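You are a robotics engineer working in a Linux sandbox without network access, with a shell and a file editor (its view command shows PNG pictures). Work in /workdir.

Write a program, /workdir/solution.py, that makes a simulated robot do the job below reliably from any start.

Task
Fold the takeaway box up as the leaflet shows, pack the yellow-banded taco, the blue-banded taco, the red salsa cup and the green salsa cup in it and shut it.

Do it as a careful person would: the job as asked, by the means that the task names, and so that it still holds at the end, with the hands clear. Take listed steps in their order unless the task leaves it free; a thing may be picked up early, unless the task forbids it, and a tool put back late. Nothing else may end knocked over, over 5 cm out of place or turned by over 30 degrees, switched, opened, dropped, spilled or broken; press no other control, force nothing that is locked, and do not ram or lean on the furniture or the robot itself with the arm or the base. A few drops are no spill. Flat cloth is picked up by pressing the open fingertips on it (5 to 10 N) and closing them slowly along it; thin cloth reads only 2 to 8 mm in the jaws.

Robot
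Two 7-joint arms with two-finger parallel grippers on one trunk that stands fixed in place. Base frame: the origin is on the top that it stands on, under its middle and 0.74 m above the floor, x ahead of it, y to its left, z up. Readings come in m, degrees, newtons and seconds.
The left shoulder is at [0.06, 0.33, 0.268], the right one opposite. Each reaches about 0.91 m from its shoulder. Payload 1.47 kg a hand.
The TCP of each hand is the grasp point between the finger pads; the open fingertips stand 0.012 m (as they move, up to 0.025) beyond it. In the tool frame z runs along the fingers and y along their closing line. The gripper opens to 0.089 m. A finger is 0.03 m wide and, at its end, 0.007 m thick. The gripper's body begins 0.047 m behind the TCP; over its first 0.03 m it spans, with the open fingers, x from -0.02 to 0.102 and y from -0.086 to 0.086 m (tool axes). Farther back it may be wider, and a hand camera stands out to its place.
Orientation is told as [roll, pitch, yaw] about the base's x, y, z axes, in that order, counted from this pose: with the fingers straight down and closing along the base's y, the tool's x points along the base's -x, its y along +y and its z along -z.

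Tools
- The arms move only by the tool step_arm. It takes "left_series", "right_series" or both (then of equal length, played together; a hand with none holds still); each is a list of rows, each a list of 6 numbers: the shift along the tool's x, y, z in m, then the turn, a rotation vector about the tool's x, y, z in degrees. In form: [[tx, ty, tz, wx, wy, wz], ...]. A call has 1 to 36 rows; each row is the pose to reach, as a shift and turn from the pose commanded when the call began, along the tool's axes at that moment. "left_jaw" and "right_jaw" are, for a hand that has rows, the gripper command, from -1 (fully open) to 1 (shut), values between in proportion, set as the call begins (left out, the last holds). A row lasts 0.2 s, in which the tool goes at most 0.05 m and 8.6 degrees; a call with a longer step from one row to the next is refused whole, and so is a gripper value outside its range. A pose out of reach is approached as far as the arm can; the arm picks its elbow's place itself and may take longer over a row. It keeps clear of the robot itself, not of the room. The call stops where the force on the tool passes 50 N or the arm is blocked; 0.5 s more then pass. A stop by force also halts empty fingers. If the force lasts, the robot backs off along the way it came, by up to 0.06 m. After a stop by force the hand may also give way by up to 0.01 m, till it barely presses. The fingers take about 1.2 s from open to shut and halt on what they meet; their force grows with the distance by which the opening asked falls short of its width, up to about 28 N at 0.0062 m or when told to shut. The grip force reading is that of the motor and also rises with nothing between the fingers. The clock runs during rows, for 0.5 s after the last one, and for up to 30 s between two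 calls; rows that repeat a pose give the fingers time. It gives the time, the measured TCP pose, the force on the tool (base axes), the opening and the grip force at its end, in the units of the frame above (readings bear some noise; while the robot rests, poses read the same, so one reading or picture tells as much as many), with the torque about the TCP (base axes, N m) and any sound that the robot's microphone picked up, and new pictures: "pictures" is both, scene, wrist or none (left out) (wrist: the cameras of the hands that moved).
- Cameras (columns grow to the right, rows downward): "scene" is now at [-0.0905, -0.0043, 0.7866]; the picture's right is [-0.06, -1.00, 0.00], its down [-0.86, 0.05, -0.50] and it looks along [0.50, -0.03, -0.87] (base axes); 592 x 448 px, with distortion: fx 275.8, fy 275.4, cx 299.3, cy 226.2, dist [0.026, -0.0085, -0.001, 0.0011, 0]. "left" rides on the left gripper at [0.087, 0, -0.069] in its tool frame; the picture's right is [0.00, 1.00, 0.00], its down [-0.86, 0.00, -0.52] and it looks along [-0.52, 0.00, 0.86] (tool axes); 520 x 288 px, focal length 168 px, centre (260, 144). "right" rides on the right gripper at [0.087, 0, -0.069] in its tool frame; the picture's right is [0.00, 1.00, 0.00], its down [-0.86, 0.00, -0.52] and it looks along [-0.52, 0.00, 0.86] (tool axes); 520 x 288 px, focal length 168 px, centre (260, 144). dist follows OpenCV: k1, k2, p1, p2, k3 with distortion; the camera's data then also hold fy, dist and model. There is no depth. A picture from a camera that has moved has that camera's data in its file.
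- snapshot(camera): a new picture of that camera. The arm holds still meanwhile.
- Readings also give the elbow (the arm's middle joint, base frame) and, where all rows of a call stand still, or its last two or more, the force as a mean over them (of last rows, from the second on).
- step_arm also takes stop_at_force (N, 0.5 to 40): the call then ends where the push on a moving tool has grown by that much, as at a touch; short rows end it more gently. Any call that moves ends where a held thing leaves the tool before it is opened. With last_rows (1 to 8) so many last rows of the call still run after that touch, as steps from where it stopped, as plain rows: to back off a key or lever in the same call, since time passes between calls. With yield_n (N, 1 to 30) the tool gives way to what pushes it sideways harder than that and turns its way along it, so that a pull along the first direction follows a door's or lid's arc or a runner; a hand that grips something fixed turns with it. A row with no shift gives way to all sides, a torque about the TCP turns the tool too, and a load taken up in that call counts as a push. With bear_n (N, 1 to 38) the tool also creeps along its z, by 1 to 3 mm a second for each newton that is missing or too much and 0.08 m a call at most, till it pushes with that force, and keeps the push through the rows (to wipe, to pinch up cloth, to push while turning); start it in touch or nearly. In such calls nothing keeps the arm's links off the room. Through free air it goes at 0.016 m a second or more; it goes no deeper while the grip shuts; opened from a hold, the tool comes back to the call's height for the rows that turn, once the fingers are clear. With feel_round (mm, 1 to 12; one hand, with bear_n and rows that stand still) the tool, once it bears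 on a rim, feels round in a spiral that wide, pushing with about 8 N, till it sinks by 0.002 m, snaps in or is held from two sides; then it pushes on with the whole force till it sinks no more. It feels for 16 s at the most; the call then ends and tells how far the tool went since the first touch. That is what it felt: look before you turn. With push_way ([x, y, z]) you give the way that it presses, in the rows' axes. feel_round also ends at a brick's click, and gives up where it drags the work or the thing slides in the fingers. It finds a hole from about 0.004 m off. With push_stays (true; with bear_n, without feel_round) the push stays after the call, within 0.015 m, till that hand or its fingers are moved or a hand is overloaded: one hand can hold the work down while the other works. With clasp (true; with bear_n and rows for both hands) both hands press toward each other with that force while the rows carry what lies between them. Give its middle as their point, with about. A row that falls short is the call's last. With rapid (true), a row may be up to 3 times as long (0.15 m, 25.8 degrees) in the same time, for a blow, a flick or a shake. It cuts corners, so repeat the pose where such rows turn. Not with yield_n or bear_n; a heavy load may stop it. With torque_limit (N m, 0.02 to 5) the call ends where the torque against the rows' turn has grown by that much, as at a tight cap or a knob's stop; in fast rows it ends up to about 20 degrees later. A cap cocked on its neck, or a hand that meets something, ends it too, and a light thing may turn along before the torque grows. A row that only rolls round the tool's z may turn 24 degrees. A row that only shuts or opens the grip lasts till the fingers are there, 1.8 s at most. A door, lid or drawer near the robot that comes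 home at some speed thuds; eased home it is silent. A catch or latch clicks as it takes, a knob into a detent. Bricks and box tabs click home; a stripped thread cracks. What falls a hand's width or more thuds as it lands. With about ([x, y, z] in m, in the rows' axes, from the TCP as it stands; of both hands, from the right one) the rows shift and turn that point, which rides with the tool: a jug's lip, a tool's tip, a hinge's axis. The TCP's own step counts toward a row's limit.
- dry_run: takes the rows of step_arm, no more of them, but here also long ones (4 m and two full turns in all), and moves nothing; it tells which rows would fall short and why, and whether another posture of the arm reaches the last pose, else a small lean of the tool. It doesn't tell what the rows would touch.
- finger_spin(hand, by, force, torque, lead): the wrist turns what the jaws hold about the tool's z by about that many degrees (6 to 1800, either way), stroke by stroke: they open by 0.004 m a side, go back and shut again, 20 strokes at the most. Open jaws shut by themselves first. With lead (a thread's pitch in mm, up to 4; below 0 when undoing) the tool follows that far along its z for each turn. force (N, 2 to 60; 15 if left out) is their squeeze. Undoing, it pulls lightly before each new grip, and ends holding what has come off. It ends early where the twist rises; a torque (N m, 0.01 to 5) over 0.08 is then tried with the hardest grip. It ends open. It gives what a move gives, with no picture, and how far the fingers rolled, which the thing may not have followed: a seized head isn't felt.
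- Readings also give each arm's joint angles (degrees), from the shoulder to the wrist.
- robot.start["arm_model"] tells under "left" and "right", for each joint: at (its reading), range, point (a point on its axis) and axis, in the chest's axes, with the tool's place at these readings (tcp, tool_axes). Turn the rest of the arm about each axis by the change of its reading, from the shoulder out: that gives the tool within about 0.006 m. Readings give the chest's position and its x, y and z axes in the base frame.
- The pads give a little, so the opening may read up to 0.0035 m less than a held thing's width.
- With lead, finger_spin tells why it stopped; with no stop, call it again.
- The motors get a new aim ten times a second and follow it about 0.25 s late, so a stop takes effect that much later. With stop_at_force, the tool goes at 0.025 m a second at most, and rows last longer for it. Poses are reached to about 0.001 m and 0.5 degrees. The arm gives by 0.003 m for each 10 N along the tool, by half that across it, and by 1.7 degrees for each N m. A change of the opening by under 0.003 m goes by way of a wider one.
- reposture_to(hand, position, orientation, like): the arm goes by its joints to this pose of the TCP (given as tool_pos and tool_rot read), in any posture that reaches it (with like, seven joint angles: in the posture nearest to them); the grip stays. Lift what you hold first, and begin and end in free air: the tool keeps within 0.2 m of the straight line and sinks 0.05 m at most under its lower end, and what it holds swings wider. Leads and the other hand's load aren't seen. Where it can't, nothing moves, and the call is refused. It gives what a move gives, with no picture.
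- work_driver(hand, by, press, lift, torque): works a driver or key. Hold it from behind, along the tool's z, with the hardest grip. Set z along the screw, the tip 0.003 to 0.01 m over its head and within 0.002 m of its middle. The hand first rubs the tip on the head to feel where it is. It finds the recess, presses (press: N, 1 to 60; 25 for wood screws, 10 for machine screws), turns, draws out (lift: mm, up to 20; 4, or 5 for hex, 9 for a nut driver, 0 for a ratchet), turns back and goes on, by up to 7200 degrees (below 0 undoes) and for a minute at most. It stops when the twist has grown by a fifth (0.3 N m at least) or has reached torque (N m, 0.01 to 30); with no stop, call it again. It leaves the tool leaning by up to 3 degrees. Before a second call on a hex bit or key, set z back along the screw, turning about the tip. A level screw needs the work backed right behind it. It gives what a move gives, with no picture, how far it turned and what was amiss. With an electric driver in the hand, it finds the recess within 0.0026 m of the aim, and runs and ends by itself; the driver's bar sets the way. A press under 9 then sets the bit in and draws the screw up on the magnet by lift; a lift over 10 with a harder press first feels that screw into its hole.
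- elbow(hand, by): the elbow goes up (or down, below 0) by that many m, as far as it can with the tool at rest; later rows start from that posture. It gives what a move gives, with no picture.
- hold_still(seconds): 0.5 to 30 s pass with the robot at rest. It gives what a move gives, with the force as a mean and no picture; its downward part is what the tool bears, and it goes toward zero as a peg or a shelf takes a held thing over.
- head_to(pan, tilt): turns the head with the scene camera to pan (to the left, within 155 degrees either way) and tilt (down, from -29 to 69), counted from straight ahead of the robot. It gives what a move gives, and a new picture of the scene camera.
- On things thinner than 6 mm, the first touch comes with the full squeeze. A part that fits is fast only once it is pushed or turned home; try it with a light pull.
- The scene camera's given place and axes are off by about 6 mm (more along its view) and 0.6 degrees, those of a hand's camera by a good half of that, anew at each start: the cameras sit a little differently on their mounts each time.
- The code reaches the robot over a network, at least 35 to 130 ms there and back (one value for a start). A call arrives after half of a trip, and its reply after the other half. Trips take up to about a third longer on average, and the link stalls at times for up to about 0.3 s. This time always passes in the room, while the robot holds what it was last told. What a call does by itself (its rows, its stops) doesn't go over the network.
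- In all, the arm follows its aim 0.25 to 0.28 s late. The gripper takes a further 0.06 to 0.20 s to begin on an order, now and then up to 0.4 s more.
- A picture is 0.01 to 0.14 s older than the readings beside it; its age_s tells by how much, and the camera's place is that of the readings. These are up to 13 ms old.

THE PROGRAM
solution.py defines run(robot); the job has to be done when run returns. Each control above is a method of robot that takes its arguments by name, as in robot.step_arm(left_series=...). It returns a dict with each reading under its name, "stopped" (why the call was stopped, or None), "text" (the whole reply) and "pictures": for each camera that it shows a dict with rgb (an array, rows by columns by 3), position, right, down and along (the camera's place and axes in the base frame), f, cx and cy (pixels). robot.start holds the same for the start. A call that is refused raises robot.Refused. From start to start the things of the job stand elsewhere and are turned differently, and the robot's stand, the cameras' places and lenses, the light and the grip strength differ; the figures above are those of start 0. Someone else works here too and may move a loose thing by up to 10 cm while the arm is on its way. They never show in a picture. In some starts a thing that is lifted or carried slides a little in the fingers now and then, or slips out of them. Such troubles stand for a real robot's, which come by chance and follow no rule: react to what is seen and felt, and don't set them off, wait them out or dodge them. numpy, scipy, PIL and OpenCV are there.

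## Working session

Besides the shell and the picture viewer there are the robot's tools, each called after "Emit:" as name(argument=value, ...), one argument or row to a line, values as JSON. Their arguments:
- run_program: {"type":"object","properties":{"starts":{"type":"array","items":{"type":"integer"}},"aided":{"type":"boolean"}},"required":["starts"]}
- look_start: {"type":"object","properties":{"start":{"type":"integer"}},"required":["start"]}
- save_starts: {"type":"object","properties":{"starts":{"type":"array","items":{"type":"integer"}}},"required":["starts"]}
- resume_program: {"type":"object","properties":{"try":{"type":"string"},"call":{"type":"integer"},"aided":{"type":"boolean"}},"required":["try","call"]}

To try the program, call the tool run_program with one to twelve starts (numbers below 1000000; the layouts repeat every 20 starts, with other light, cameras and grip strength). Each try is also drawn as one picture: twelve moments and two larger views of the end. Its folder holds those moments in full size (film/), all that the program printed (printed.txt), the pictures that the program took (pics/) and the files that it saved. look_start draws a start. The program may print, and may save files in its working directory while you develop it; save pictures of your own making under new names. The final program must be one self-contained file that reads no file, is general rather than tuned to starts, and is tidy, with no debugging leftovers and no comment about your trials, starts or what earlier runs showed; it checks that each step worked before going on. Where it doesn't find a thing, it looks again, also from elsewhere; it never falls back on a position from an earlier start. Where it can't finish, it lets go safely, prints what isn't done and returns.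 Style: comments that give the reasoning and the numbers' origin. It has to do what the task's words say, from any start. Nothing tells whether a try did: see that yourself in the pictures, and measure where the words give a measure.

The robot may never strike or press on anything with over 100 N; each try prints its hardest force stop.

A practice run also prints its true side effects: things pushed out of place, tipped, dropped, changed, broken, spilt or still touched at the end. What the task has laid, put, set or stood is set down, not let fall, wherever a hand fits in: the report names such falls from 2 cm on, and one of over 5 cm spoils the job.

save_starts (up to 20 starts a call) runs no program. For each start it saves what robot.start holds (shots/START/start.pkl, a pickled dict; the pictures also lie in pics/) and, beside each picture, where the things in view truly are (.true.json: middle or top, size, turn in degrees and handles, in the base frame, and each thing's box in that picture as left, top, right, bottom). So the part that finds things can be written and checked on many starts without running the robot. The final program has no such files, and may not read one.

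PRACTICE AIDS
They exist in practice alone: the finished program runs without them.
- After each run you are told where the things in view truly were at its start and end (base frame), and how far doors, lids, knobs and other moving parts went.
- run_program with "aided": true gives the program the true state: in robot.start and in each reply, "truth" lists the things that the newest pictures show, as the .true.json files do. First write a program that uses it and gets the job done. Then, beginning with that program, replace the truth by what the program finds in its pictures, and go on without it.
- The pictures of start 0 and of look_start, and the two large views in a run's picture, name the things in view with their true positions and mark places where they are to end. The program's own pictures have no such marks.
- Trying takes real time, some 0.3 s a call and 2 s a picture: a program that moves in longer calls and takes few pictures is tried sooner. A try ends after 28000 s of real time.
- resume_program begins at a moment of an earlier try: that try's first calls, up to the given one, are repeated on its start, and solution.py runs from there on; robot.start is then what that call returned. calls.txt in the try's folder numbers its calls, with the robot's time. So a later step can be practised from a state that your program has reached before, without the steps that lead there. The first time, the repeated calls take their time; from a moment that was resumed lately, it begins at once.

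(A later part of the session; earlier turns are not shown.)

```bash
cd /workdir; cat src/30_hands.py src/40_route.py src/50_job.py
```

```text
# ---------------------------------------------------------------------------- the hands
#
# A pose is [x, y, z, yaw, lean_x, lean_y]: the TCP, the hand's turn about its fingers, and how
# far its wrist leans toward +x and +y. The left hand has its camera at the back at yaw 0,
# forward at 180 and outward at 270; the right hand has the same at the negative yaws. Yaws are
# never wrapped, so that a path between two of them stays within the wrist's range.

FINGERS_DOWN = np.diag([-1.0, 1.0, -1.0])
OPEN = 0.089
FAR_SIDE = np.array([-0.015, 0, 0])  # a finger's narrow side away from the camera (half of 30 mm)
FINGER_BACK = np.array([0, 0.0045, 0])  # a point on the back of a shut fingertip


class Upset(Exception):
    """A step cannot go on as planned: the hands draw back, look, and try again."""


def tool_axes(poses):
    """The tool's axes (as columns) at a pose, or at each of an array of them."""
    zero = 0 * poses[..., 3]
    lean = turned(np.stack([-poses[..., 5], poses[..., 4], zero], -1))
    return lean @ turned(np.stack([zero, zero, poses[..., 3]], -1)) @ FINGERS_DOWN


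def pose_of(position, axes, near_yaw):
    up = -axes[:, 2]
    aslant = np.hypot(*up[:2])
    lean = up[:2] / max(aslant, 1e-9) * math.degrees(math.atan2(aslant, up[2]))
    rest = tool_axes(np.r_[0, 0, 0, 0, lean]).T @ axes
    yaw = -math.degrees(math.atan2(rest[1, 0], rest[0, 0]))
    return np.r_[position, near_yaw + wrapped(yaw - near_yaw), lean]


def finger_length(width):
    """How far the fingertips stand beyond the TCP: they swing on links of 55 mm, from 12 mm
    beyond it when open to 25 mm when nearly shut."""
    return math.sqrt(0.055 ** 2 - (width / 2 - 0.009) ** 2) - 0.030


def tip_pose(tip, yaw, lean, width, offset=(0, 0, 0)):
    """The pose that puts the fingertips' middle, plus an offset in tool axes, at a point."""
    pose = np.r_[tip, yaw, lean].astype(float)
    pose[:3] -= tool_axes(pose) @ (np.array([0, 0, finger_length(width)]) + offset)
    return pose


def raised(pose, height):
    return pose + [0, 0, height, 0, 0, 0]


def rows_for(start, path):
    """Rows of step_arm for a path. Past half a turn the rotation vector keeps its direction."""
    axes, rows, last = tool_axes(start), [], np.zeros(3)
    for pose in path:
        turn = Rotation.from_matrix(axes.T @ tool_axes(pose)).as_rotvec(degrees=True)
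        long_way = turn * (1 - 360 / max(np.linalg.norm(turn), 1e-9))
        last = turn if np.linalg.norm(turn - last) <= np.linalg.norm(long_way - last) else long_way
        rows.append([*axes.T @ (pose - start)[:3], *last])
    return rows


class Hand:
    """One arm. Its rows count from the pose last commanded, which is kept as aim."""

    def __init__(self, job, name):
        self.job, self.name, self.side = job, name, SIDE[name]
        self.shoulder = np.array([0.06, 0.33 * self.side, 0.268])
        self.aim, self.aim_known = self.pose, True
        self.laden = False

    @property
    def other(self):
        return self.job.hands[OTHER[self.name]]

    def reading(self, key):
        return self.job.reply.get(f'{self.name}_{key}')

    @property
    def pose(self):
        """The measured pose. The wrist's last joint tells which of the equal yaws it has."""
        position = np.array(self.reading('tool_pos'))
        axes = Rotation.from_euler('xyz', self.reading('tool_rot'), degrees=True).as_matrix()
        yaw = self.bearing(position) + self.side * (180 + self.reading('joint angles')[6])
        return pose_of(position, axes @ FINGERS_DOWN, yaw)

    @property
    def force(self):
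        """The force on the tool in the box's axes; the mean where there is one."""
        mean = self.reading('mean force')
        return self.job.card.axes.T @ (self.reading('force') if mean is None else mean)

    @property
    def width(self):
        return self.reading('width')

    @property
    def grip(self):
        return self.reading('grasp_force')

    def bearing(self, point):
        return math.degrees(math.atan2(point[1] - self.shoulder[1], point[0] - self.shoulder[0]))

    def miss(self, pose):
        """What to add to a pose to make up for the 1 to 3 mm by which the arm stands off it."""
        return np.clip(pose - self.pose, -0.003, 0.003) * [1, 1, 1, 0, 0, 0]

    def go(self, path, width=None, pace=0.045, spin=8, rest=0, touch=None):
        """Move through a pose or a list of them, at most pace m and spin degrees a row, and
        stay for rest rows. With touch (N) stop there, and return whether that happened."""
        poses, ahead = [self.aim, *np.atleast_2d(path)], []
        for a, b in zip(poses, poses[1:]):
            rows = max(np.linalg.norm((b - a)[:3]) / pace, np.linalg.norm((b - a)[3:]) / spin)
            ahead += list(np.linspace(a, b, max(1, math.ceil(rows - 1e-6)) + 1)[1:])
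        ahead += ahead[-1:] * rest
        order = {}
        if width is not None:
            order[f'{self.name}_jaw'] = float(np.clip(1 - 2 * width / OPEN, -1, 1))
        if touch is not None:
            order['stop_at_force'] = touch
        part, ahead = ahead[:36], ahead[36:]
        order[f'{self.name}_series'] = rows_for(self.aim, part)
        reply = self.job.note(self.job.robot.step_arm(**order))
        if reply['stopped']:
            others_aim = self.other.aim
            for hand in (self, self.other):
                hand.aim, hand.aim_known = hand.pose, False
            if 'left the tool' in reply['stopped'] and not self.laden:
                # Card that slides off open fingers also ends a call. The stop takes the other
                # hand's push away, so that is put back before going on.
                self.other.go(others_aim)
                done = min(int(re.search(r'row (\d+)', reply['text']).group(1)), len(part))
                return self.go(part[done - 1:] + ahead, width, touch=touch)
            if touch is not None and 'left the tool' not in reply['stopped']:
                return True
            raise Upset(f'the {self.name} hand was stopped: {reply["stopped"]}')
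        self.aim = part[-1]
        if 'out of reach' in reply['text']:
            self.aim, self.aim_known = self.pose, False
            if np.linalg.norm((self.aim - part[-1])[:3]) > 0.008:
                raise Upset(f'the {self.name} hand cannot reach its place')
        return bool(ahead) and self.go(ahead, width, touch=touch)

    def feel_to(self, path, touch=15, rest=1):
        """Go slowly through what should be free air; a touch there ends the step."""
        if self.go(path, touch=touch, rest=rest):
            raise Upset(f'the {self.name} hand met something')

    def jaws(self, width, rest=4):
        self.go(self.aim, width, rest=rest)

    def travel(self, goal, width=None, load=(), **options):
        """Go to a pose by a way that clears the box, the food and the robot itself."""
        room = Room(self, max(width or 0, self.width), load)
        self.go(route(room, self.aim, goal), width, **options)

    def reaches(self, path):
        text = self.job.robot.dry_run(**{f'{self.name}_series': rows_for(self.aim, path)})['text']
        return 'fall short' not in text

    def reposture(self, joints):
        angles = Rotation.from_matrix(tool_axes(self.aim) @ FINGERS_DOWN).as_euler('xyz', True)
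        self.job.note(self.job.robot.reposture_to(
            hand=self.name, position=self.aim[:3].tolist(), orientation=angles.tolist(),
            like=list(joints)))
        self.aim_known = True

    def take_aim(self):
        """After a stop the commanded pose is known only roughly; set it anew, in free air."""
        if not self.aim_known:
            self.reposture(self.reading('joint angles'))

    def hold_down(self, pose, force):
        """Set the fingertips on the card at this pose and press with that force (N).

        The arm gives about 0.33 mm for each newton, and under load its tip creeps away from
        the shoulder by 0.15 mm for each; both are put in beforehand, the rest by feel.
        """
        first = min(force, 18)
        creep = unit((self.shoulder - pose[:3])[:2]) * 0.00015 * first
        self.feel_to(raised(pose, 0.005))
        self.go(pose + [*creep, -0.00033 * first, 0, 0, 0], pace=0.003, rest=2)
        if self.pose[2] > pose[2] + 0.005:
            raise Upset('the holding hand did not get down to the card')
        # Open fingers are stiffer, and are not to be pushed sideways: they would fold in.
        give = np.array([0.00042] * 3 if self.width < 0.05 else [0, 0, 0.00018])
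        for _ in range(6):
            error = (self.force - [0, 0, force]) * give
            if (np.abs(error) <= 2.5 * give).all():
                break
            error[:2] *= self.force[2] > 5
            shift = self.job.card.axes @ np.clip(error, -0.006, 0.006)
            self.go(self.aim + np.r_[shift, 0, 0, 0], pace=0.003, rest=2)
        if self.force[2] < 0.6 * force:
            raise Upset('the holding hand found nothing to press on')

    def lift_off(self, *then):
        """End a push straight upward, so that the card is not dragged along."""
        pose = self.pose
        self.go([pose, raised(pose, 0.004)], pace=0.006)
        self.go([raised(pose, 0.05), *then])


# ---------------------------------------------------------------------------- ways through the air


def hand_balls(width):
    """Balls (x, y, z, radius in tool axes) that enclose a hand; the last one is the wrist."""
    tip, balls = finger_length(width), []
    for s in (1, -1):
        balls += [(0, s * (width / 2 + 0.003), tip - 0.012, 0.015),  # fingertip
                  (0, s * (width / 2 + 0.006), tip - 0.04, 0.016),  # finger
                  (0, s * (width / 2 + 0.025), -0.055, 0.02),  # knuckle
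                  (0, s * 0.028, -0.065, 0.03)]  # palm
    return np.array(balls + [(0.092, 0, -0.086, 0.026), (0.055, 0, -0.11, 0.02),  # camera
                             (0, 0, -0.11, 0.05), (-0.035, 0, -0.10, 0.028), (0, 0, -0.18, 0.04),
                             (0, 0, -0.25, 0.055)])


def arm_balls(hand, poses, width, load=()):
    """Middles and radii of the balls of load, hand and (the last two) forearm at each pose."""
    balls = np.vstack([*load, hand_balls(width)])
    middles = poses[:, None, :3] + balls[:, :3] @ tool_axes(poses).transpose(0, 2, 1)
    wrists = middles[:, -1]
    toward = hand.shoulder - wrists
    toward[:, 2] = np.maximum(toward[:, 2], 0) + 0.05  # the elbow stays above the wrist
    toward /= np.linalg.norm(toward, axis=1, keepdims=True)
    forearms = wrists[:, None] + toward[:, None] * [[0.07], [0.14]]
    return np.concatenate([middles, forearms], 1), np.r_[balls[:, 3], 0.055, 0.05]


def food_balls(name, place):
    """Balls that enclose a food standing at (x, y, turn)."""
    return [np.r_[place[:2] + along * heading(place[2]), 0.013, 0.024]
            for along in ((-0.032, 0, 0.032) if name in TACOS else (0,))]


def rod_distance(points, start, end):
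    start, along = np.array(start, float), np.subtract(end, start)
    share = np.clip((points - start) @ along / (along @ along), 0, 1)
    return np.linalg.norm(points - start - share[..., None] * along, axis=-1)


class Room:
    """What one hand has to keep clear of; the robot does not keep its hands apart by itself."""

    def __init__(self, hand, width, load=(), skip=None):
        self.hand, self.width, self.load = hand, width, load
        self.card = cKDTree(hand.job.card.cloud())
        middles, radii = arm_balls(hand.other, hand.other.aim[None], hand.other.width)
        things = [np.c_[middles[0], radii]]
        for name, place in hand.job.food.items():
            things += food_balls(name, place) if name != skip else []
        self.things = np.vstack(things)

    def gaps(self, poses, table=True):
        """The least clearance at each pose. The arm's own limits count as obstacles too."""
        middles, radii = arm_balls(self.hand, poses, self.width, self.load)
        to_things = np.linalg.norm(middles[:, :, None] - self.things[:, :3], axis=-1)
        free = np.minimum.reduce([
            self.card.query(middles, distance_upper_bound=0.1)[0],
            (to_things - self.things[:, 3]).min(-1),
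            rod_distance(middles, (0, 0, 0), (-0.03, 0, 0.8)) - 0.03,  # the head's post
            rod_distance(middles, (0.045, 0, 0), (0.045, 0, 0.08)) - 0.03,  # and its foot
            middles[..., 2] + (0.01 if table else 1)])
        for hand in (self.hand, self.hand.other):
            column = rod_distance(middles[:, :-2], hand.shoulder * [1, 1, 0], hand.shoulder)
            free[:, :-2] = np.minimum(free[:, :-2], column - 0.072)
        # The elbow lets the wrist be 0.215 to 0.66 m from the shoulder, and the wrist rolls
        # 175 degrees either way from the arm's own direction.
        arm = middles[:, -3] - self.hand.shoulder
        length = np.linalg.norm(arm, axis=1)
        roll = poses[:, 3] - np.degrees(np.arctan2(arm[:, 1], arm[:, 0])) - 180 * self.hand.side
        return np.minimum.reduce([(free - radii).min(1), length - 0.215, 0.66 - length,
                                  (175 - np.abs(roll)) * 0.002])


def turn_lean(poses, way):
    """Poses with the lean turned by the yaw; between such poses a hand keeps its tilt."""
    poses = np.array(poses, float)
    lean = (poses[..., 4] + 1j * poses[..., 5]) * np.exp(1j * way * np.radians(poses[..., 3]))
    poses[..., 4], poses[..., 5] = lean.real, lean.imag
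    return poses


def route(room, start, goal, margin=0.022):
    """A short way by two points that keeps the margin where it can (a cross-entropy search).

    With a load the way is also kept low, and the hand's tilt steady.
    """
    laden = len(room.load) > 0
    ends = turn_lean([start, goal], -1)
    shares = np.linspace(0, 1, 11)[1:, None]

    def corners(vias):
        both = np.broadcast_to(ends, (len(vias), 2, 6))
        return np.concatenate([both[:, :1], vias, both[:, 1:]], 1)

    def costs(vias):
        points = corners(vias)
        legs = np.diff(points, axis=1)
        poses = turn_lean(points[:, :-1, None] + legs[:, :, None] * shares, 1)
        gaps = room.gaps(poses.reshape(-1, 6)).reshape(poses.shape[:3])
        lengths = np.linalg.norm(legs * [1, 1, 1, 0.001, 0.002, 0.002], axis=2, keepdims=True)
        toll = 1 + (np.maximum(0, margin - gaps) / 0.004) ** 2 + 15 * laden * poses[..., 2]
        return ((lengths / len(shares) + 0.003) * toll).sum((1, 2)), gaps.min((1, 2))

    best = straight = ends[0] + (ends[1] - ends[0]) * np.array([[1], [2]]) / 3
    (lowest,), (gap,) = costs(best[None])
    enough = min(0.012, room.gaps(np.array([start, goal])).min() - 0.002)
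    dice = np.random.default_rng(0)
    for attempt in range(5 if gap < margin else 0):
        middle = straight
        spread = np.array([0.08, 0.08, 0.06, 45] + [0 if laden else 12] * 2) * (1 + attempt / 3)
        for _ in range(14):
            vias = middle + spread * dice.standard_normal((80, 2, 6))
            cost, gaps = costs(vias)
            top = np.argsort(cost)[:10]
            middle, spread = vias[top].mean(0), (spread + vias[top].std(0)) / 2
            if cost[top[0]] < lowest:
                best, lowest, gap = vias[top[0]], cost[top[0]], gaps[top[0]]
        if gap >= enough:
            break
    points = corners(best[None])[0]
    path = [np.linspace(a, b, int(abs(b[3] - a[3]) / 15) + 2)[1:]
            for a, b in zip(points, points[1:])]
    return list(turn_lean(np.vstack(path), 1))


# ---------------------------------------------------------------------------- keeping track

LOCKED_SIDE = {'outer': 90, 'rim': 89, 'inner': 91, 'front ear': 90, 'back ear': 90}
# X and Y of each food in the box. The tacos lie from front to back, a finger's room apart.
SPOTS = dict(zip(TACOS + CUPS, [(-0.004, -0.04), (-0.004, 0.013), (-0.029, 0.042), (0.021, 0.042)]))
GOOD_FIT, FAIR_FIT = 0.85, 0.7  # shares of the card's outline that have to match


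class Job:
    """The robot, and all that is known of the box and the food."""

    def __init__(self, robot):
        self.robot, self.reply = robot, robot.start
        self.hands = {name: Hand(self, name) for name in HANDS}
        self.left, self.right = self.hands['left'], self.hands['right']
        # The mounts' errors, as given for the robot: 6 mm and 0.6 degrees, half that on a hand.
        self.cameras = {'scene': Camera(0.006, 0.6), 'left': Camera(0.0035, 0.35),
                        'right': Camera(0.0035, 0.35)}
        self.card = self.seen_card = Card({'x': 0.25})  # a stand-in till the blank is found
        self.worked = []  # folds bent since the last look
        self.tabs = dict.fromkeys(HANDS, 0)  # how many tabs of each side are home
        self.edge = None  # x of the table's far edge
        self.food = {}  # name: (x, y, turn), of what stands on the table
        self.packed = {}  # name: (X, Y), of what is in the box
        self.clicks = 0

    @property
    def locked(self):
        return [side for side, tabs in self.tabs.items() if tabs >= 2]

    def note(self, reply):
        self.reply = reply
        self.clicks += reply['text'].count('click')
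        return reply

    def wait(self, seconds):
        self.note(self.robot.hold_still(seconds=seconds))

    def pose(self, tip, yaw, lean_x=0, lean_y=0, width=0.0, offset=(0, 0, 0)):
        """As tip_pose, with point, yaw and lean given in the box frame."""
        return tip_pose(self.card.to_base(np.array(tip, float)), yaw + self.card['turn'],
                        self.card.axes[:2, :2] @ [lean_x, lean_y], width, offset)

    def expect(self, changes):
        """Note what a step should have done; the next look starts from there."""
        self.card = self.card.but(changes)
        self.worked += [key for key in changes if key in FOLDS]

    def look(self, *cameras):
        return [View(self.cameras[name], self.robot.snapshot(camera=name)['pictures'][name])
                for name in cameras or self.cameras]

    def refit(self, views):
        """Fit the card as expected; failing that, search for it and doubt every fold."""
        held = [f'{side} {fold}' for side in self.locked for fold in LOCKED_SIDE]
        loose = [key for key in FOLDS if key not in held]
        card = track(views, self.card, [], [])[0]
        fits = [track(views, card, [key for key in loose if key in self.worked], loose)]
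        for guess in (self.card, self.seen_card):
            if max(agreed for _, agreed in fits) < GOOD_FIT:
                card = track(views, search(views, guess, 0.135, 45), [], [])[0]
                fits.append(track(views, card, loose, loose))
        return max(fits, key=lambda fit: fit[1])

    def sight(self, hand, name, expected=None):
        return find_food(self.look(hand.name), name, self.card, self.edge, expected)

    def note_place(self, name, place):
        """A food counts as packed once it is seen on its spot in the folded box."""
        if place is None:
            return
        spot = self.card.to_box(np.r_[place[:2], 0])[:2]
        askew = name in TACOS and abs(wrapped(place[2] - self.card['turn'], 180)) > 20
        if len(self.locked) == 2 and np.abs(spot - SPOTS[name]).max() < 0.014 and not askew:
            self.packed[name] = spot
            self.food.pop(name, None)
        else:
            self.food[name] = place

    def note_food(self, views):
        for name in TACOS + CUPS:
            if name not in self.packed:
                self.note_place(name, find_food(views, name, self.card, self.edge))


def watch_pose(hand, back=0.0):
    """Ahead of the box and to its side, with the camera looking down and back at it."""
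    card, s = hand.job.card, hand.side
    tip = [max(card['x'], 0.29) + 0.06, card['y'] + (0.15 + back) * s, 0.18 + back]
    return tip_pose(tip, 225 * s, [15.5, 15.5 * s], OPEN)


def stand_by(hand, pose):
    """Bring a hand to a pose in free air and open it, which clears its camera's view."""
    if np.abs((hand.aim - pose) * [1, 1, 1, 0.002, 0.002, 0.002]).max() > 0.02:
        hand.travel(pose, rest=2)
    hand.take_aim()
    if hand.width < OPEN - 0.004:
        hand.jaws(OPEN)


def stand_aside(hand, way=0.08):
    stand_by(hand, watch_pose(hand) + [0, way * hand.side, 0, 0, 0, 0])


def review(first):
    """Draw both hands back, this one first, and see where the box is and how it is folded."""
    job = first.job
    for back in (0.0, 0.07):
        for hand in (first, first.other):
            stand_by(hand, watch_pose(hand, back))
        views = job.look()
        card, agreed = job.refit(views)
        if agreed > FAIR_FIT:
            job.card = job.seen_card = card
            job.worked = []
            job.note_food(views)
            return
    raise GiveUp('the box cannot be made out')


def box_moved(hand):
    """Whether the box has been moved since the last look; if so its new place is noted."""
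    job = hand.job
    views = job.look(hand.name, 'scene')
    here, agreed = track(views, job.card, [], [])
    there, rival = track(views, search(views, job.card, 0.12, 30), [], [])
    found = there if rival > agreed + 0.1 else here
    shift = np.linalg.norm(found.origin - job.card.origin)
    moved = shift > 0.008 or abs(found['turn'] - job.card['turn']) > 4
    if moved and max(agreed, rival) > 0.5:
        job.card = found
    return job.card is found


def confirm(hand):
    """Just before a first touch, see that the box is still where it was."""
    if box_moved(hand):
        raise Upset('the box has been moved')


def survey(job):
    """Find the blank, the table's edge and the food, and calibrate the cameras on the blank.

    A camera's error on its mount turns with the hand and the blank's place does not, so views
    at several yaws tell the two apart.
    """
    # The hand that is farther over on the other's side clears the middle first.
    for hand in sorted(job.hands.values(), key=lambda hand: hand.side * hand.aim[1]):
        stand_by(hand, np.array([0.40, 0.28 * hand.side, 0.26, 180 * hand.side, 0, 0]))
        hand.reposture([0, 0, 0, 120, 0, 70, 0])  # elbow up, and no joint near its limit
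    job.robot.head_to(pan=0, tilt=62)
    views = job.look()
    learn_cast(views, grid((0.22, 0, 0), (0.12, 0.3, 0), (0.005, 0.005, 1)))
    job.card = search(views, job.card, 0.21, 75)
    for hand in job.hands.values():
        s = hand.side
        stand_by(hand, np.array([0.31, job.card['y'] / 2 + 0.15 * s, 0.17, 270 * s, 0, 15 * s]))
    views += job.look(*HANDS)
    for hand in job.hands.values():
        s = hand.side
        stand_by(hand, np.array([0.33, job.card['y'] / 2 + 0.20 * s, 0.21, 150 * s, 12, 15 * s]))
    views += job.look(*HANDS)
    for hand in job.hands.values():
        stand_by(hand, watch_pose(hand))
    views += job.look()
    learn_cast(views, job.card.cloud())
    card, agreed = fit_outline(views, job.card, {'x': 0.02, 'y': 0.02, 'turn': 6},
                               list(job.cameras.values()))
    edge = table_edge(views, card)
    if agreed > GOOD_FIT and edge is not None:
        job.card = job.seen_card = card
        job.edge = edge
        job.note_food(views)


def look_for(job, name):
    """Look for a food from over each part of the table in turn."""
    for x, y in ((0.36, 0.44), (0.32, 0.16), (0.44, 0.30)):
        for hand in (job.right, job.left) if name in TACOS else (job.left, job.right):
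            stand_aside(hand.other)
            stand_by(hand, np.array([x, y * hand.side, 0.27, 180 * hand.side, 8, 0]))
            job.note_food(job.look(hand.name, 'scene'))
            if name in job.food or name in job.packed:
                return
    raise GiveUp(f'the {name} cannot be found')
```

```bash
cd /workdir; cat src/60_fold.py
```

```text
# ---------------------------------------------------------------------------- folding the box
#
# Points are in the box frame and follow from the blank's measures above. s is 1 for the left
# hand and side, -1 for the right. Leans and yaws are chosen so that the bodies and cameras of
# the hands stay off the card and off each other.

WALL_X, WALL_Y = 0.064, 0.0983  # the floor's creases
AJAR = 0.04  # an opening that goes over a wall with room to spare


def on_panel(angle, along, under=HALF_THICK):
    """How far out from the crease, and how high, a point of a panel at this angle lies.

    along counts from the crease, under from the panel's middle plane toward its underside.
    """
    cos, sin = heading(angle)
    return np.array([along * cos + under * sin, HALF_THICK + along * sin - under * cos])


def pinch(hand, pose):
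    """Take one thickness of card between the fingers."""
    hand.feel_to(pose)
    hand.jaws(0)
    if not 0.0012 < hand.width < 0.007:
        raise Upset(f'the {hand.name} hand has not got the card')


def fold_front(job):
    """Raise the front wall where the blank lies; from then on it is the box's handle.

    One hand holds the floor down with 36 N. The other pushes on the wall's 3 mm edge with
    17 N, at which friction lifts it. That leaves it a little off the table, and a second
    stroke gets under it.
    """
    def room(hand):
        work, hold = (job.card.to_base([x, 0.03 * hand.side, 0]) for x in (0.08, -0.03))
        return min(rod_distance(hold, hand.shoulder * [1, 1, 0], work),
                   rod_distance(work, hand.other.shoulder * [1, 1, 0], hold))

    hand = max(job.hands.values(), key=room)
    holder, s, edge = hand.other, hand.side, 0.0573

    def at(out, z, angle=0):
        lean = np.interp(angle, [40, 100], [0, 21])
        return job.pose([WALL_X + out, 0.03 * s, z], 180 * s, lean, offset=FAR_SIDE)

    def hold(z):
        return job.pose([-0.035, 0.03 * s, z], 0, -14, 0, OPEN, -FAR_SIDE)

    hand.travel(at(0.096, 0.06), 0)
    holder.travel(hold(0.05), OPEN, rest=2)
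    confirm(holder)
    holder.hold_down(hold(0.003), 36)
    hand.go([at(0.066, 0.03), at(0.064, 0.006)], rest=1)
    hand.go(at(0.064, 0.002), pace=0.003, rest=1)
    table = 0.0003 + hand.miss(at(0.064, 0.002))[2]
    hand.go(at(0.064, table), pace=0.003, rest=1)
    push = 0.005
    for _ in range(4):
        hand.go(at(edge - push, table), pace=0.004, rest=2)
        missing = 17 - hand.force[0]
        if missing < 2.5 or push > 0.013:
            break
        push += min(0.004, missing * 0.00055)  # arm and fingers give 0.55 mm for each newton
    hand.go([at(*on_panel(a, edge) + [-push, table]) for a in range(4, 25, 4)], rest=1)
    hand.go([at(0.066, 0.024), at(0.066, 0.006)], pace=0.01, rest=1)
    push -= 0.003
    hand.go([at(0.064, table), at(edge - push, table)], pace=0.003, rest=1)
    # As the wall rises the fingertip slides from its edge down onto its face.
    hand.go([at(*on_panel(a, edge) - [np.interp(a, [40, 80], [push, 0.003]),
                                      np.interp(a, [40, 80], [0.003, 0.01])], a)
             for a in [*range(8, 40, 4), *range(40, 89, 8)]], rest=1)
    hand.go([at(*on_panel(a, 0.047), a) for a in range(96, 161, 8)], rest=2)
    job.wait(12)
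    hand.go([at(*on_panel(a, 0.047), a) for a in range(150, 69, -20)] + [at(0.056, 0.09)])
    holder.lift_off()
    # The ears are bent outward where they lay on the side panels.
    job.expect({'front': 90, 'left front ear': -30, 'right front ear': -30})
    review(hand)


def carry(job, x, y):
    """Take the box by its front wall and slide it to a place, square to the robot."""
    hand = job.left if job.card['y'] + y > 0 else job.right
    s, start = hand.side, job.card
    lean = np.clip(90 - start['front'], -6, 6)

    def at(z):
        return job.pose([0.0645 + z * math.tan(math.radians(lean)), 0.03 * s, z], 270 * s, lean)

    stand_aside(hand.other, 0.04 + max((start['y'] - y) * s, 0))
    hand.travel(at(0.09), AJAR, rest=2)
    confirm(hand)
    pinch(hand, at(0.03))
    path = []
    for place in np.linspace([start['x'], start['y'], start['turn']], [x, y, 0], 9)[1:]:
        job.card = start.but(dict(zip(('x', 'y', 'turn'), place)))
        path.append(at(0.03))
    hand.go(path, pace=0.015, rest=1)
    hand.jaws(AJAR, 3)
    hand.go(at(0.10))
    review(hand)


def bring_to(job, x):
    """See that the box stands at x, and across where it leaves the hands room beside the food."""
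    shape, room = (job.card, 0.06) if len(job.locked) == 2 else (Card(), 0.028)
    flat = cKDTree(shape.but({'x': x, 'y': 0, 'turn': 0}).cloud()[:, :2])
    balls = [ball for name, place in job.food.items() for ball in food_balls(name, place)]

    def cost(y):
        gaps = [flat.query(ball[:2] - [0, y])[0] - ball[3] for ball in balls]
        return 0.2 * abs(y) + max(room - min(gaps, default=1), 0)

    y = min(np.linspace(-0.08, 0.08, 17), key=cost)
    for _ in range(3):
        card = job.card
        if abs(card['x'] - x) < 0.007 and abs(card['turn']) < 4:
            if cost(card['y']) < cost(y) + 0.005:
                return
        carry(job, x, y)
    raise Upset('the box does not stay where it is put')


def bring_to_edge(job):
    """Let the front 36 mm of the floor, and so of the side panels, hang over the table's edge."""
    bring_to(job, job.edge - 0.028)


def behind_lid(hand, out, z, y=0.116, lean=0):
    """The back of a fingertip so far out from the back wall's crease; by default on the wing."""
    s = hand.side
    return hand.job.pose([-WALL_X - out, y * s, z], 265 * s, lean,
                         -s * np.interp(out, [0.086, 0.136], [0, 4]), offset=FINGER_BACK * s)


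def under_wing(hand, angle, away=0.0):
    """An upright finger that reaches 25 to 37 mm below the wing's far edge, which rides on it."""
    out, z = on_panel(angle, 0.17)
    return behind_lid(hand, out + 0.0085 + away, z - np.interp(angle, [45, 70], [0.037, 0.025]))


def sweep_lid(hand):
    """Get a finger behind the raised lid's wing, and sweep lid and back wall upright."""
    first = np.clip(hand.job.card['back'] - 3, 18, 70)
    hand.travel(raised(under_wing(hand, first, 0.021), 0.053), 0)
    hand.feel_to(under_wing(hand, first, 0.016))
    hand.go([under_wing(hand, a) for a in np.linspace(first, 90, 13)], rest=1)


def crease_back(job):
    """Hold the back wall down and tilt the floor up by its handle; then sweep the lid up.

    The tilt leaves the lid 20 degrees off the table, enough for a finger. At that angle it
    weighs as much as the rest and the blank might rock back on it, so the handle is held till
    the sweep has made it about 40 degrees.
    """
    bring_to(job, max(job.edge - 0.028, 0.372))  # the rising lid has to pass the head's post
    hand = job.left if job.card['y'] > -0.005 else job.right
    holder, s = hand.other, hand.side

    def at(angle, z=0.025):
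        lean = 0.42 * angle  # the front wall's own crease gives the rest of the turn
        out, up = 0.1285 * heading(angle) + z * heading(90 + lean)
        return job.pose([out - WALL_X, 0.045 * s, up], 270 * s, -lean)

    def hold(z):
        return job.pose([-0.1, -0.05 * s, z], -270 * s, 0, -16 * s)

    hand.travel(at(0, 0.09), AJAR, rest=2)
    confirm(hand)
    pinch(hand, at(0))
    holder.travel(hold(0.044), 0)
    holder.hold_down(hold(0.007), 16)
    hand.go([at(a) for a in range(6, 61, 6)], rest=12)
    hand.go([at(a) for a in range(50, 19, -10)], rest=1)
    holder.lift_off(job.pose([-0.06, -0.2 * s, 0.16], -265 * s))
    hand.go([at(a) for a in (12, 6, 0)], rest=1)
    job.expect({'back': 21})
    sweep_lid(holder)
    job.wait(3)
    holder.go([under_wing(holder, a) for a in range(80, 29, -10)]
              + [under_wing(holder, 30, 0.016), raised(under_wing(holder, 30, 0.021), 0.05)])
    job.expect({'back': 40})
    hand.jaws(AJAR, 3)
    hand.go(at(0, 0.1))
    review(hand)


def beside(hand, out, z, lean, x=0.058, lean_x=15, width=0.0):
    """The lower fingertip so far out from the side wall's crease, the wrist leaning outward."""
    s = hand.side
    return hand.job.pose([x, (WALL_Y + out) * s, z], 180 * s, lean_x, lean * s, width,
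                         (0, -s * width / 2, 0))


def crease_rim(job, hand):
    """Bend a side panel at its rim while it lies flat, so that it will roll inward later."""
    bring_to_edge(job)
    holder, s = hand.other, hand.side

    def arc(angle):
        return beside(hand, *on_panel(angle, 0.044, 0.005) + [0.0615, 0], 50)

    def hold(z):
        return job.pose([-0.003, 0.112 * s, z], -180 * s, 0, -30 * s, offset=FINGER_BACK * s)

    hand.travel(beside(hand, 0.15, 0.08, 35), 0)
    holder.travel(hold(0.04), 0, rest=2)
    confirm(holder)
    holder.hold_down(hold(0.003), 18)
    hand.feel_to([beside(hand, 0.15, -0.02, 50), beside(hand, 0.105, -0.02, 50)])
    hand.go([arc(a) for a in range(-10, 116, 8)], rest=12)
    hand.go([arc(a) for a in range(100, 39, -15)]
            + [beside(hand, 0.14, 0.03, 50), beside(hand, 0.15, 0.08, 35)])
    holder.lift_off()
    job.expect({f'{hand.name} rim': 50})
    review(holder)


def fold_back(job):
    """Sweep the lid up and press the back wall over, with the box held by a side panel."""
    bring_to_edge(job)
    hand = job.right if job.card['y'] > -0.005 else job.left
    holder, s, at = hand.other, hand.side, partial(behind_lid, hand)

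    def hold(along):
        out, z = on_panel(62, along, 0)
        return job.pose([-0.02, -s * (0.1563 + out), z], -180 * s, 0, -28 * s)

    holder.travel(hold(0.09), AJAR, rest=2)
    confirm(holder)
    pinch(holder, hold(0.028))
    holder.go(raised(hold(0.028), -0.002), rest=1)
    sweep_lid(hand)
    # The finger slides down to the back wall itself, lest the lid's crease give instead.
    hand.go([at(*on_panel(angle, along), y, lean) for angle, along, y, lean in (
        (90, 0.14, 0.116, 0), (106, 0.14, 0.116, -8), (114, 0.135, 0.116, -12),
        (122, 0.125, 0.116, -15), (128, 0.11, 0.116, -15), (128, 0.10, 0.06, -15),
        (130, 0.085, 0.04, -15), (132, 0.07, 0.04, -15), (134, 0.057, 0.04, -12),
        (138, 0.047, 0.04, -8), (146, 0.047, 0.04, -4), (154, 0.047, 0.04, 0),
        (158, 0.047, 0.04, 0))], spin=4.5, rest=2)
    job.wait(12)
    hand.go([at(*on_panel(angle, along), 0.04, lean) for angle, along, lean in (
        (140, 0.05, -5), (130, 0.07, -12), (120, 0.11, -15), (105, 0.16, -15))]
        + [at(0.046, 0.2, 0.06, -10), at(0.046, 0.2, 0.2), at(-WALL_X, 0.15, 0.24)])
    holder.jaws(AJAR, 3)
    holder.go(hold(0.10))
    job.expect({'back': 88, 'left back ear': -14, 'right back ear': -14})
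    review(holder)


def floor_pose(holder, z):
    """Shut fingers over the holder's own half of the floor; high up, farther from the lid."""
    s = holder.side
    return holder.job.pose([np.interp(z, [0.03, 0.1], [-0.011, 0.009]), 0.047 * s, z + 0.0036],
                           270 * s, 13, 14 * s)


def hold_floor(holder):
    holder.travel(floor_pose(holder, 0.10), 0, rest=2)
    confirm(holder)
    holder.feel_to(floor_pose(holder, 0.03), rest=0)
    holder.hold_down(floor_pose(holder, 0.003), 20)


def fold_ear(job, hand, wall):
    """Sweep an ear round its upright crease with a finger's narrow side, to 155 degrees."""
    s, ear = hand.side, f'{hand.name} {wall} ear'

    def at(angle, along=0.037, z=0.031):
        out, inward = on_panel(angle, along, 0.006) - [0, HALF_THICK]
        if wall == 'front':
            return job.pose([WALL_X - inward, (0.095 + out) * s, z], 270 * s, 0, 8 * s,
                            offset=FAR_SIDE)
        # At the back the hand has to lean away from the lid, and turns as it comes inside.
        return job.pose([inward - WALL_X, (0.095 + out) * s, z],
                        np.interp(angle, [70, 130], [270, 215]) * s,
                        np.interp(angle, [25, 70, 130], [12, 28, 24]),
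                        np.interp(angle, [35, 80, 120], [30, 10, 0]) * s, offset=FAR_SIDE)

    behind = min(job.card[ear], 0) - 32
    if wall == 'front':
        hand.travel(at(behind, 0.07, 0.08), 0)
        hand.go(at(behind, 0.07))
    else:
        hand.travel(at(behind + 15, 0.095, 0.06), 0)
        hand.go(at(behind + 5, 0.08))
    top = 158 if wall == 'front' else 155
    hand.go([at(behind + 10, 0.045)] + [at(a) for a in np.linspace(behind + 25, top, 15)], rest=2)
    job.wait(5)
    hand.go([at(a) for a in np.linspace(top, 75, 5)] + [at(65, 0.045, 0.035), at(65, 0.06, 0.09)])
    job.expect({ear: 86, wall: 82})


def fold_ears(job, hand):
    bring_to_edge(job)
    hold_floor(hand.other)
    for wall in ('back', 'front'):
        if job.card[f'{hand.name} {wall} ear'] < EAR_IN:
            fold_ear(job, hand, wall)
    hand.other.lift_off(floor_pose(hand.other, 0.11))
    review(hand)


def square_walls(job, hand):
    """Folding the ears leaves both walls leaning out; set them upright, or the side wall jams."""
    s = hand.side

    def back(angle, y=0.116):
        out, z = on_panel(angle, 0.135)
        return job.pose([-WALL_X - out, y * s, z], 265 * s, -4, 20 * s, offset=FINGER_BACK * s)

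    def front(x, z=0.04):
        return job.pose([x, 0.06 * s, z], 180 * s, 5, offset=FAR_SIDE)

    behind = job.card['back'] - 12
    hand.travel(back(behind, 0.18), 0)
    hand.go([back(behind), back(98)], pace=0.015, rest=3)
    hand.go([back(76), back(76, 0.18)], pace=0.025)
    job.expect({'back': 87})
    hand.travel(front(0.10, 0.06))
    hand.go(front(0.08))
    hand.go(front(0.06), pace=0.006, rest=3)
    hand.go(front(0.10, 0.06), pace=0.02)
    job.expect({'front': 89})


def roll_side(hand):
    """Lift a side wall from below, then shut the fingers round it as its inner half rolls down."""
    def arc(angle):
        return beside(hand, *on_panel(angle, 0.048, 0.005), np.interp(angle, [20, 80], [55, 46]))

    def across(slope, along, z, ajar, away=0.0):
        """Pose and opening with one fingertip on the wall's outside, at height z, and one on
        its inner half, along from the rim. The wall is ajar degrees short of upright."""
        slant = math.tan(math.radians(ajar))
        span = np.array([0.0072 - (0.062 - z) * slant, 0.062 - z]) + along * heading(slope)
        lean, width = math.degrees(math.atan2(span[1], span[0])), np.hypot(*span)
        return beside(hand, 0.0022 + z * slant + away, z, lean, 0.008, 9, width), width

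    hand.travel(beside(hand, 0.15, 0.08, 35), 0)
    hand.feel_to([beside(hand, 0.14, -0.018, 55), beside(hand, 0.052, -0.018, 55)])
    hand.go([arc(a) for a in np.linspace(-6, 86, 12)], rest=8)
    # The wall springs back to about half way, and the open hand takes it up again.
    hand.go([arc(70), arc(50), beside(hand, 0.075, 0.04, 46, 0.008, 9)], rest=1)
    hand.go(*across(24, 0.043, 0.046, 5, 0.1), rest=2)
    upright = across(24, 0.043, 0.046, 5)[0]
    hand.go(upright, pace=0.015, rest=2)
    miss = hand.miss(upright) * [0, 1, 0, 0, 0, 0]
    for stage in ((0, 0.043, 0.039, 5), (-20, 0.043, 0.033, 5), (-38, 0.044, 0.026, 4),
                  (-53, 0.047, 0.018, 3), (-66, 0.052, 0.012, 2)):
        pose, width = across(*stage)
        hand.go(pose + miss, width, pace=0.006, rest=2)


def fold_side(job):
    """Fold a side wall up and over the ears, and press its two tabs into the floor's slots."""
    bring_to_edge(job)
    # The first side takes more room, which a hand lacks if the box is near its own shoulder.
    first = job.left if job.card['y'] < -0.03 else job.right
    hand = first.other if first.name in job.locked else first
    clicks, s = job.clicks, hand.side
    hold_floor(hand.other)
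    if not job.locked:
        square_walls(job, hand)
    roll_side(hand)

    def grip(lean=0, z=0.012):
        return beside(hand, 0.0015, z, lean, 0.008, 9, 0.01)

    def on_rim(z):
        return job.pose([-0.008, 0.0935 * s, z], 180 * s, 9)

    # Three layers of card make 10 mm. If it is more, the tabs drag; rocking the wall frees them.
    hand.go(grip(), 0, rest=5)
    for _ in range(3):
        if hand.width > 0.0115:
            hand.go([grip(10), grip(10), grip()], spin=3, rest=2)
    closed = hand.width < 0.0115
    hand.jaws(0.03, 3)
    hand.go(grip(z=0.09), pace=0.025)
    if closed:
        hand.go(on_rim(0.09), 0, rest=2)
        hand.go(on_rim(0.068))
        hand.go(on_rim(0.056), pace=0.003, rest=2)  # 5 mm below the rim's top: about 15 N
        hand.go(on_rim(0.10))
    hand.other.lift_off(floor_pose(hand.other, 0.11))
    side = {f'{hand.name} {fold}': angle for fold, angle in LOCKED_SIDE.items()}
    job.expect({**side, 'front': 86, 'back': 85})
    review(hand)
    # Unless its tabs hold it, the wall springs open by tens of degrees.
    if job.card[f'{hand.name} outer'] > 83:
        job.tabs[hand.name] += max(job.clicks - clicks, 1)
        if job.tabs[hand.name] >= 2:
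            job.card = job.seen_card = job.card.but(side)
```

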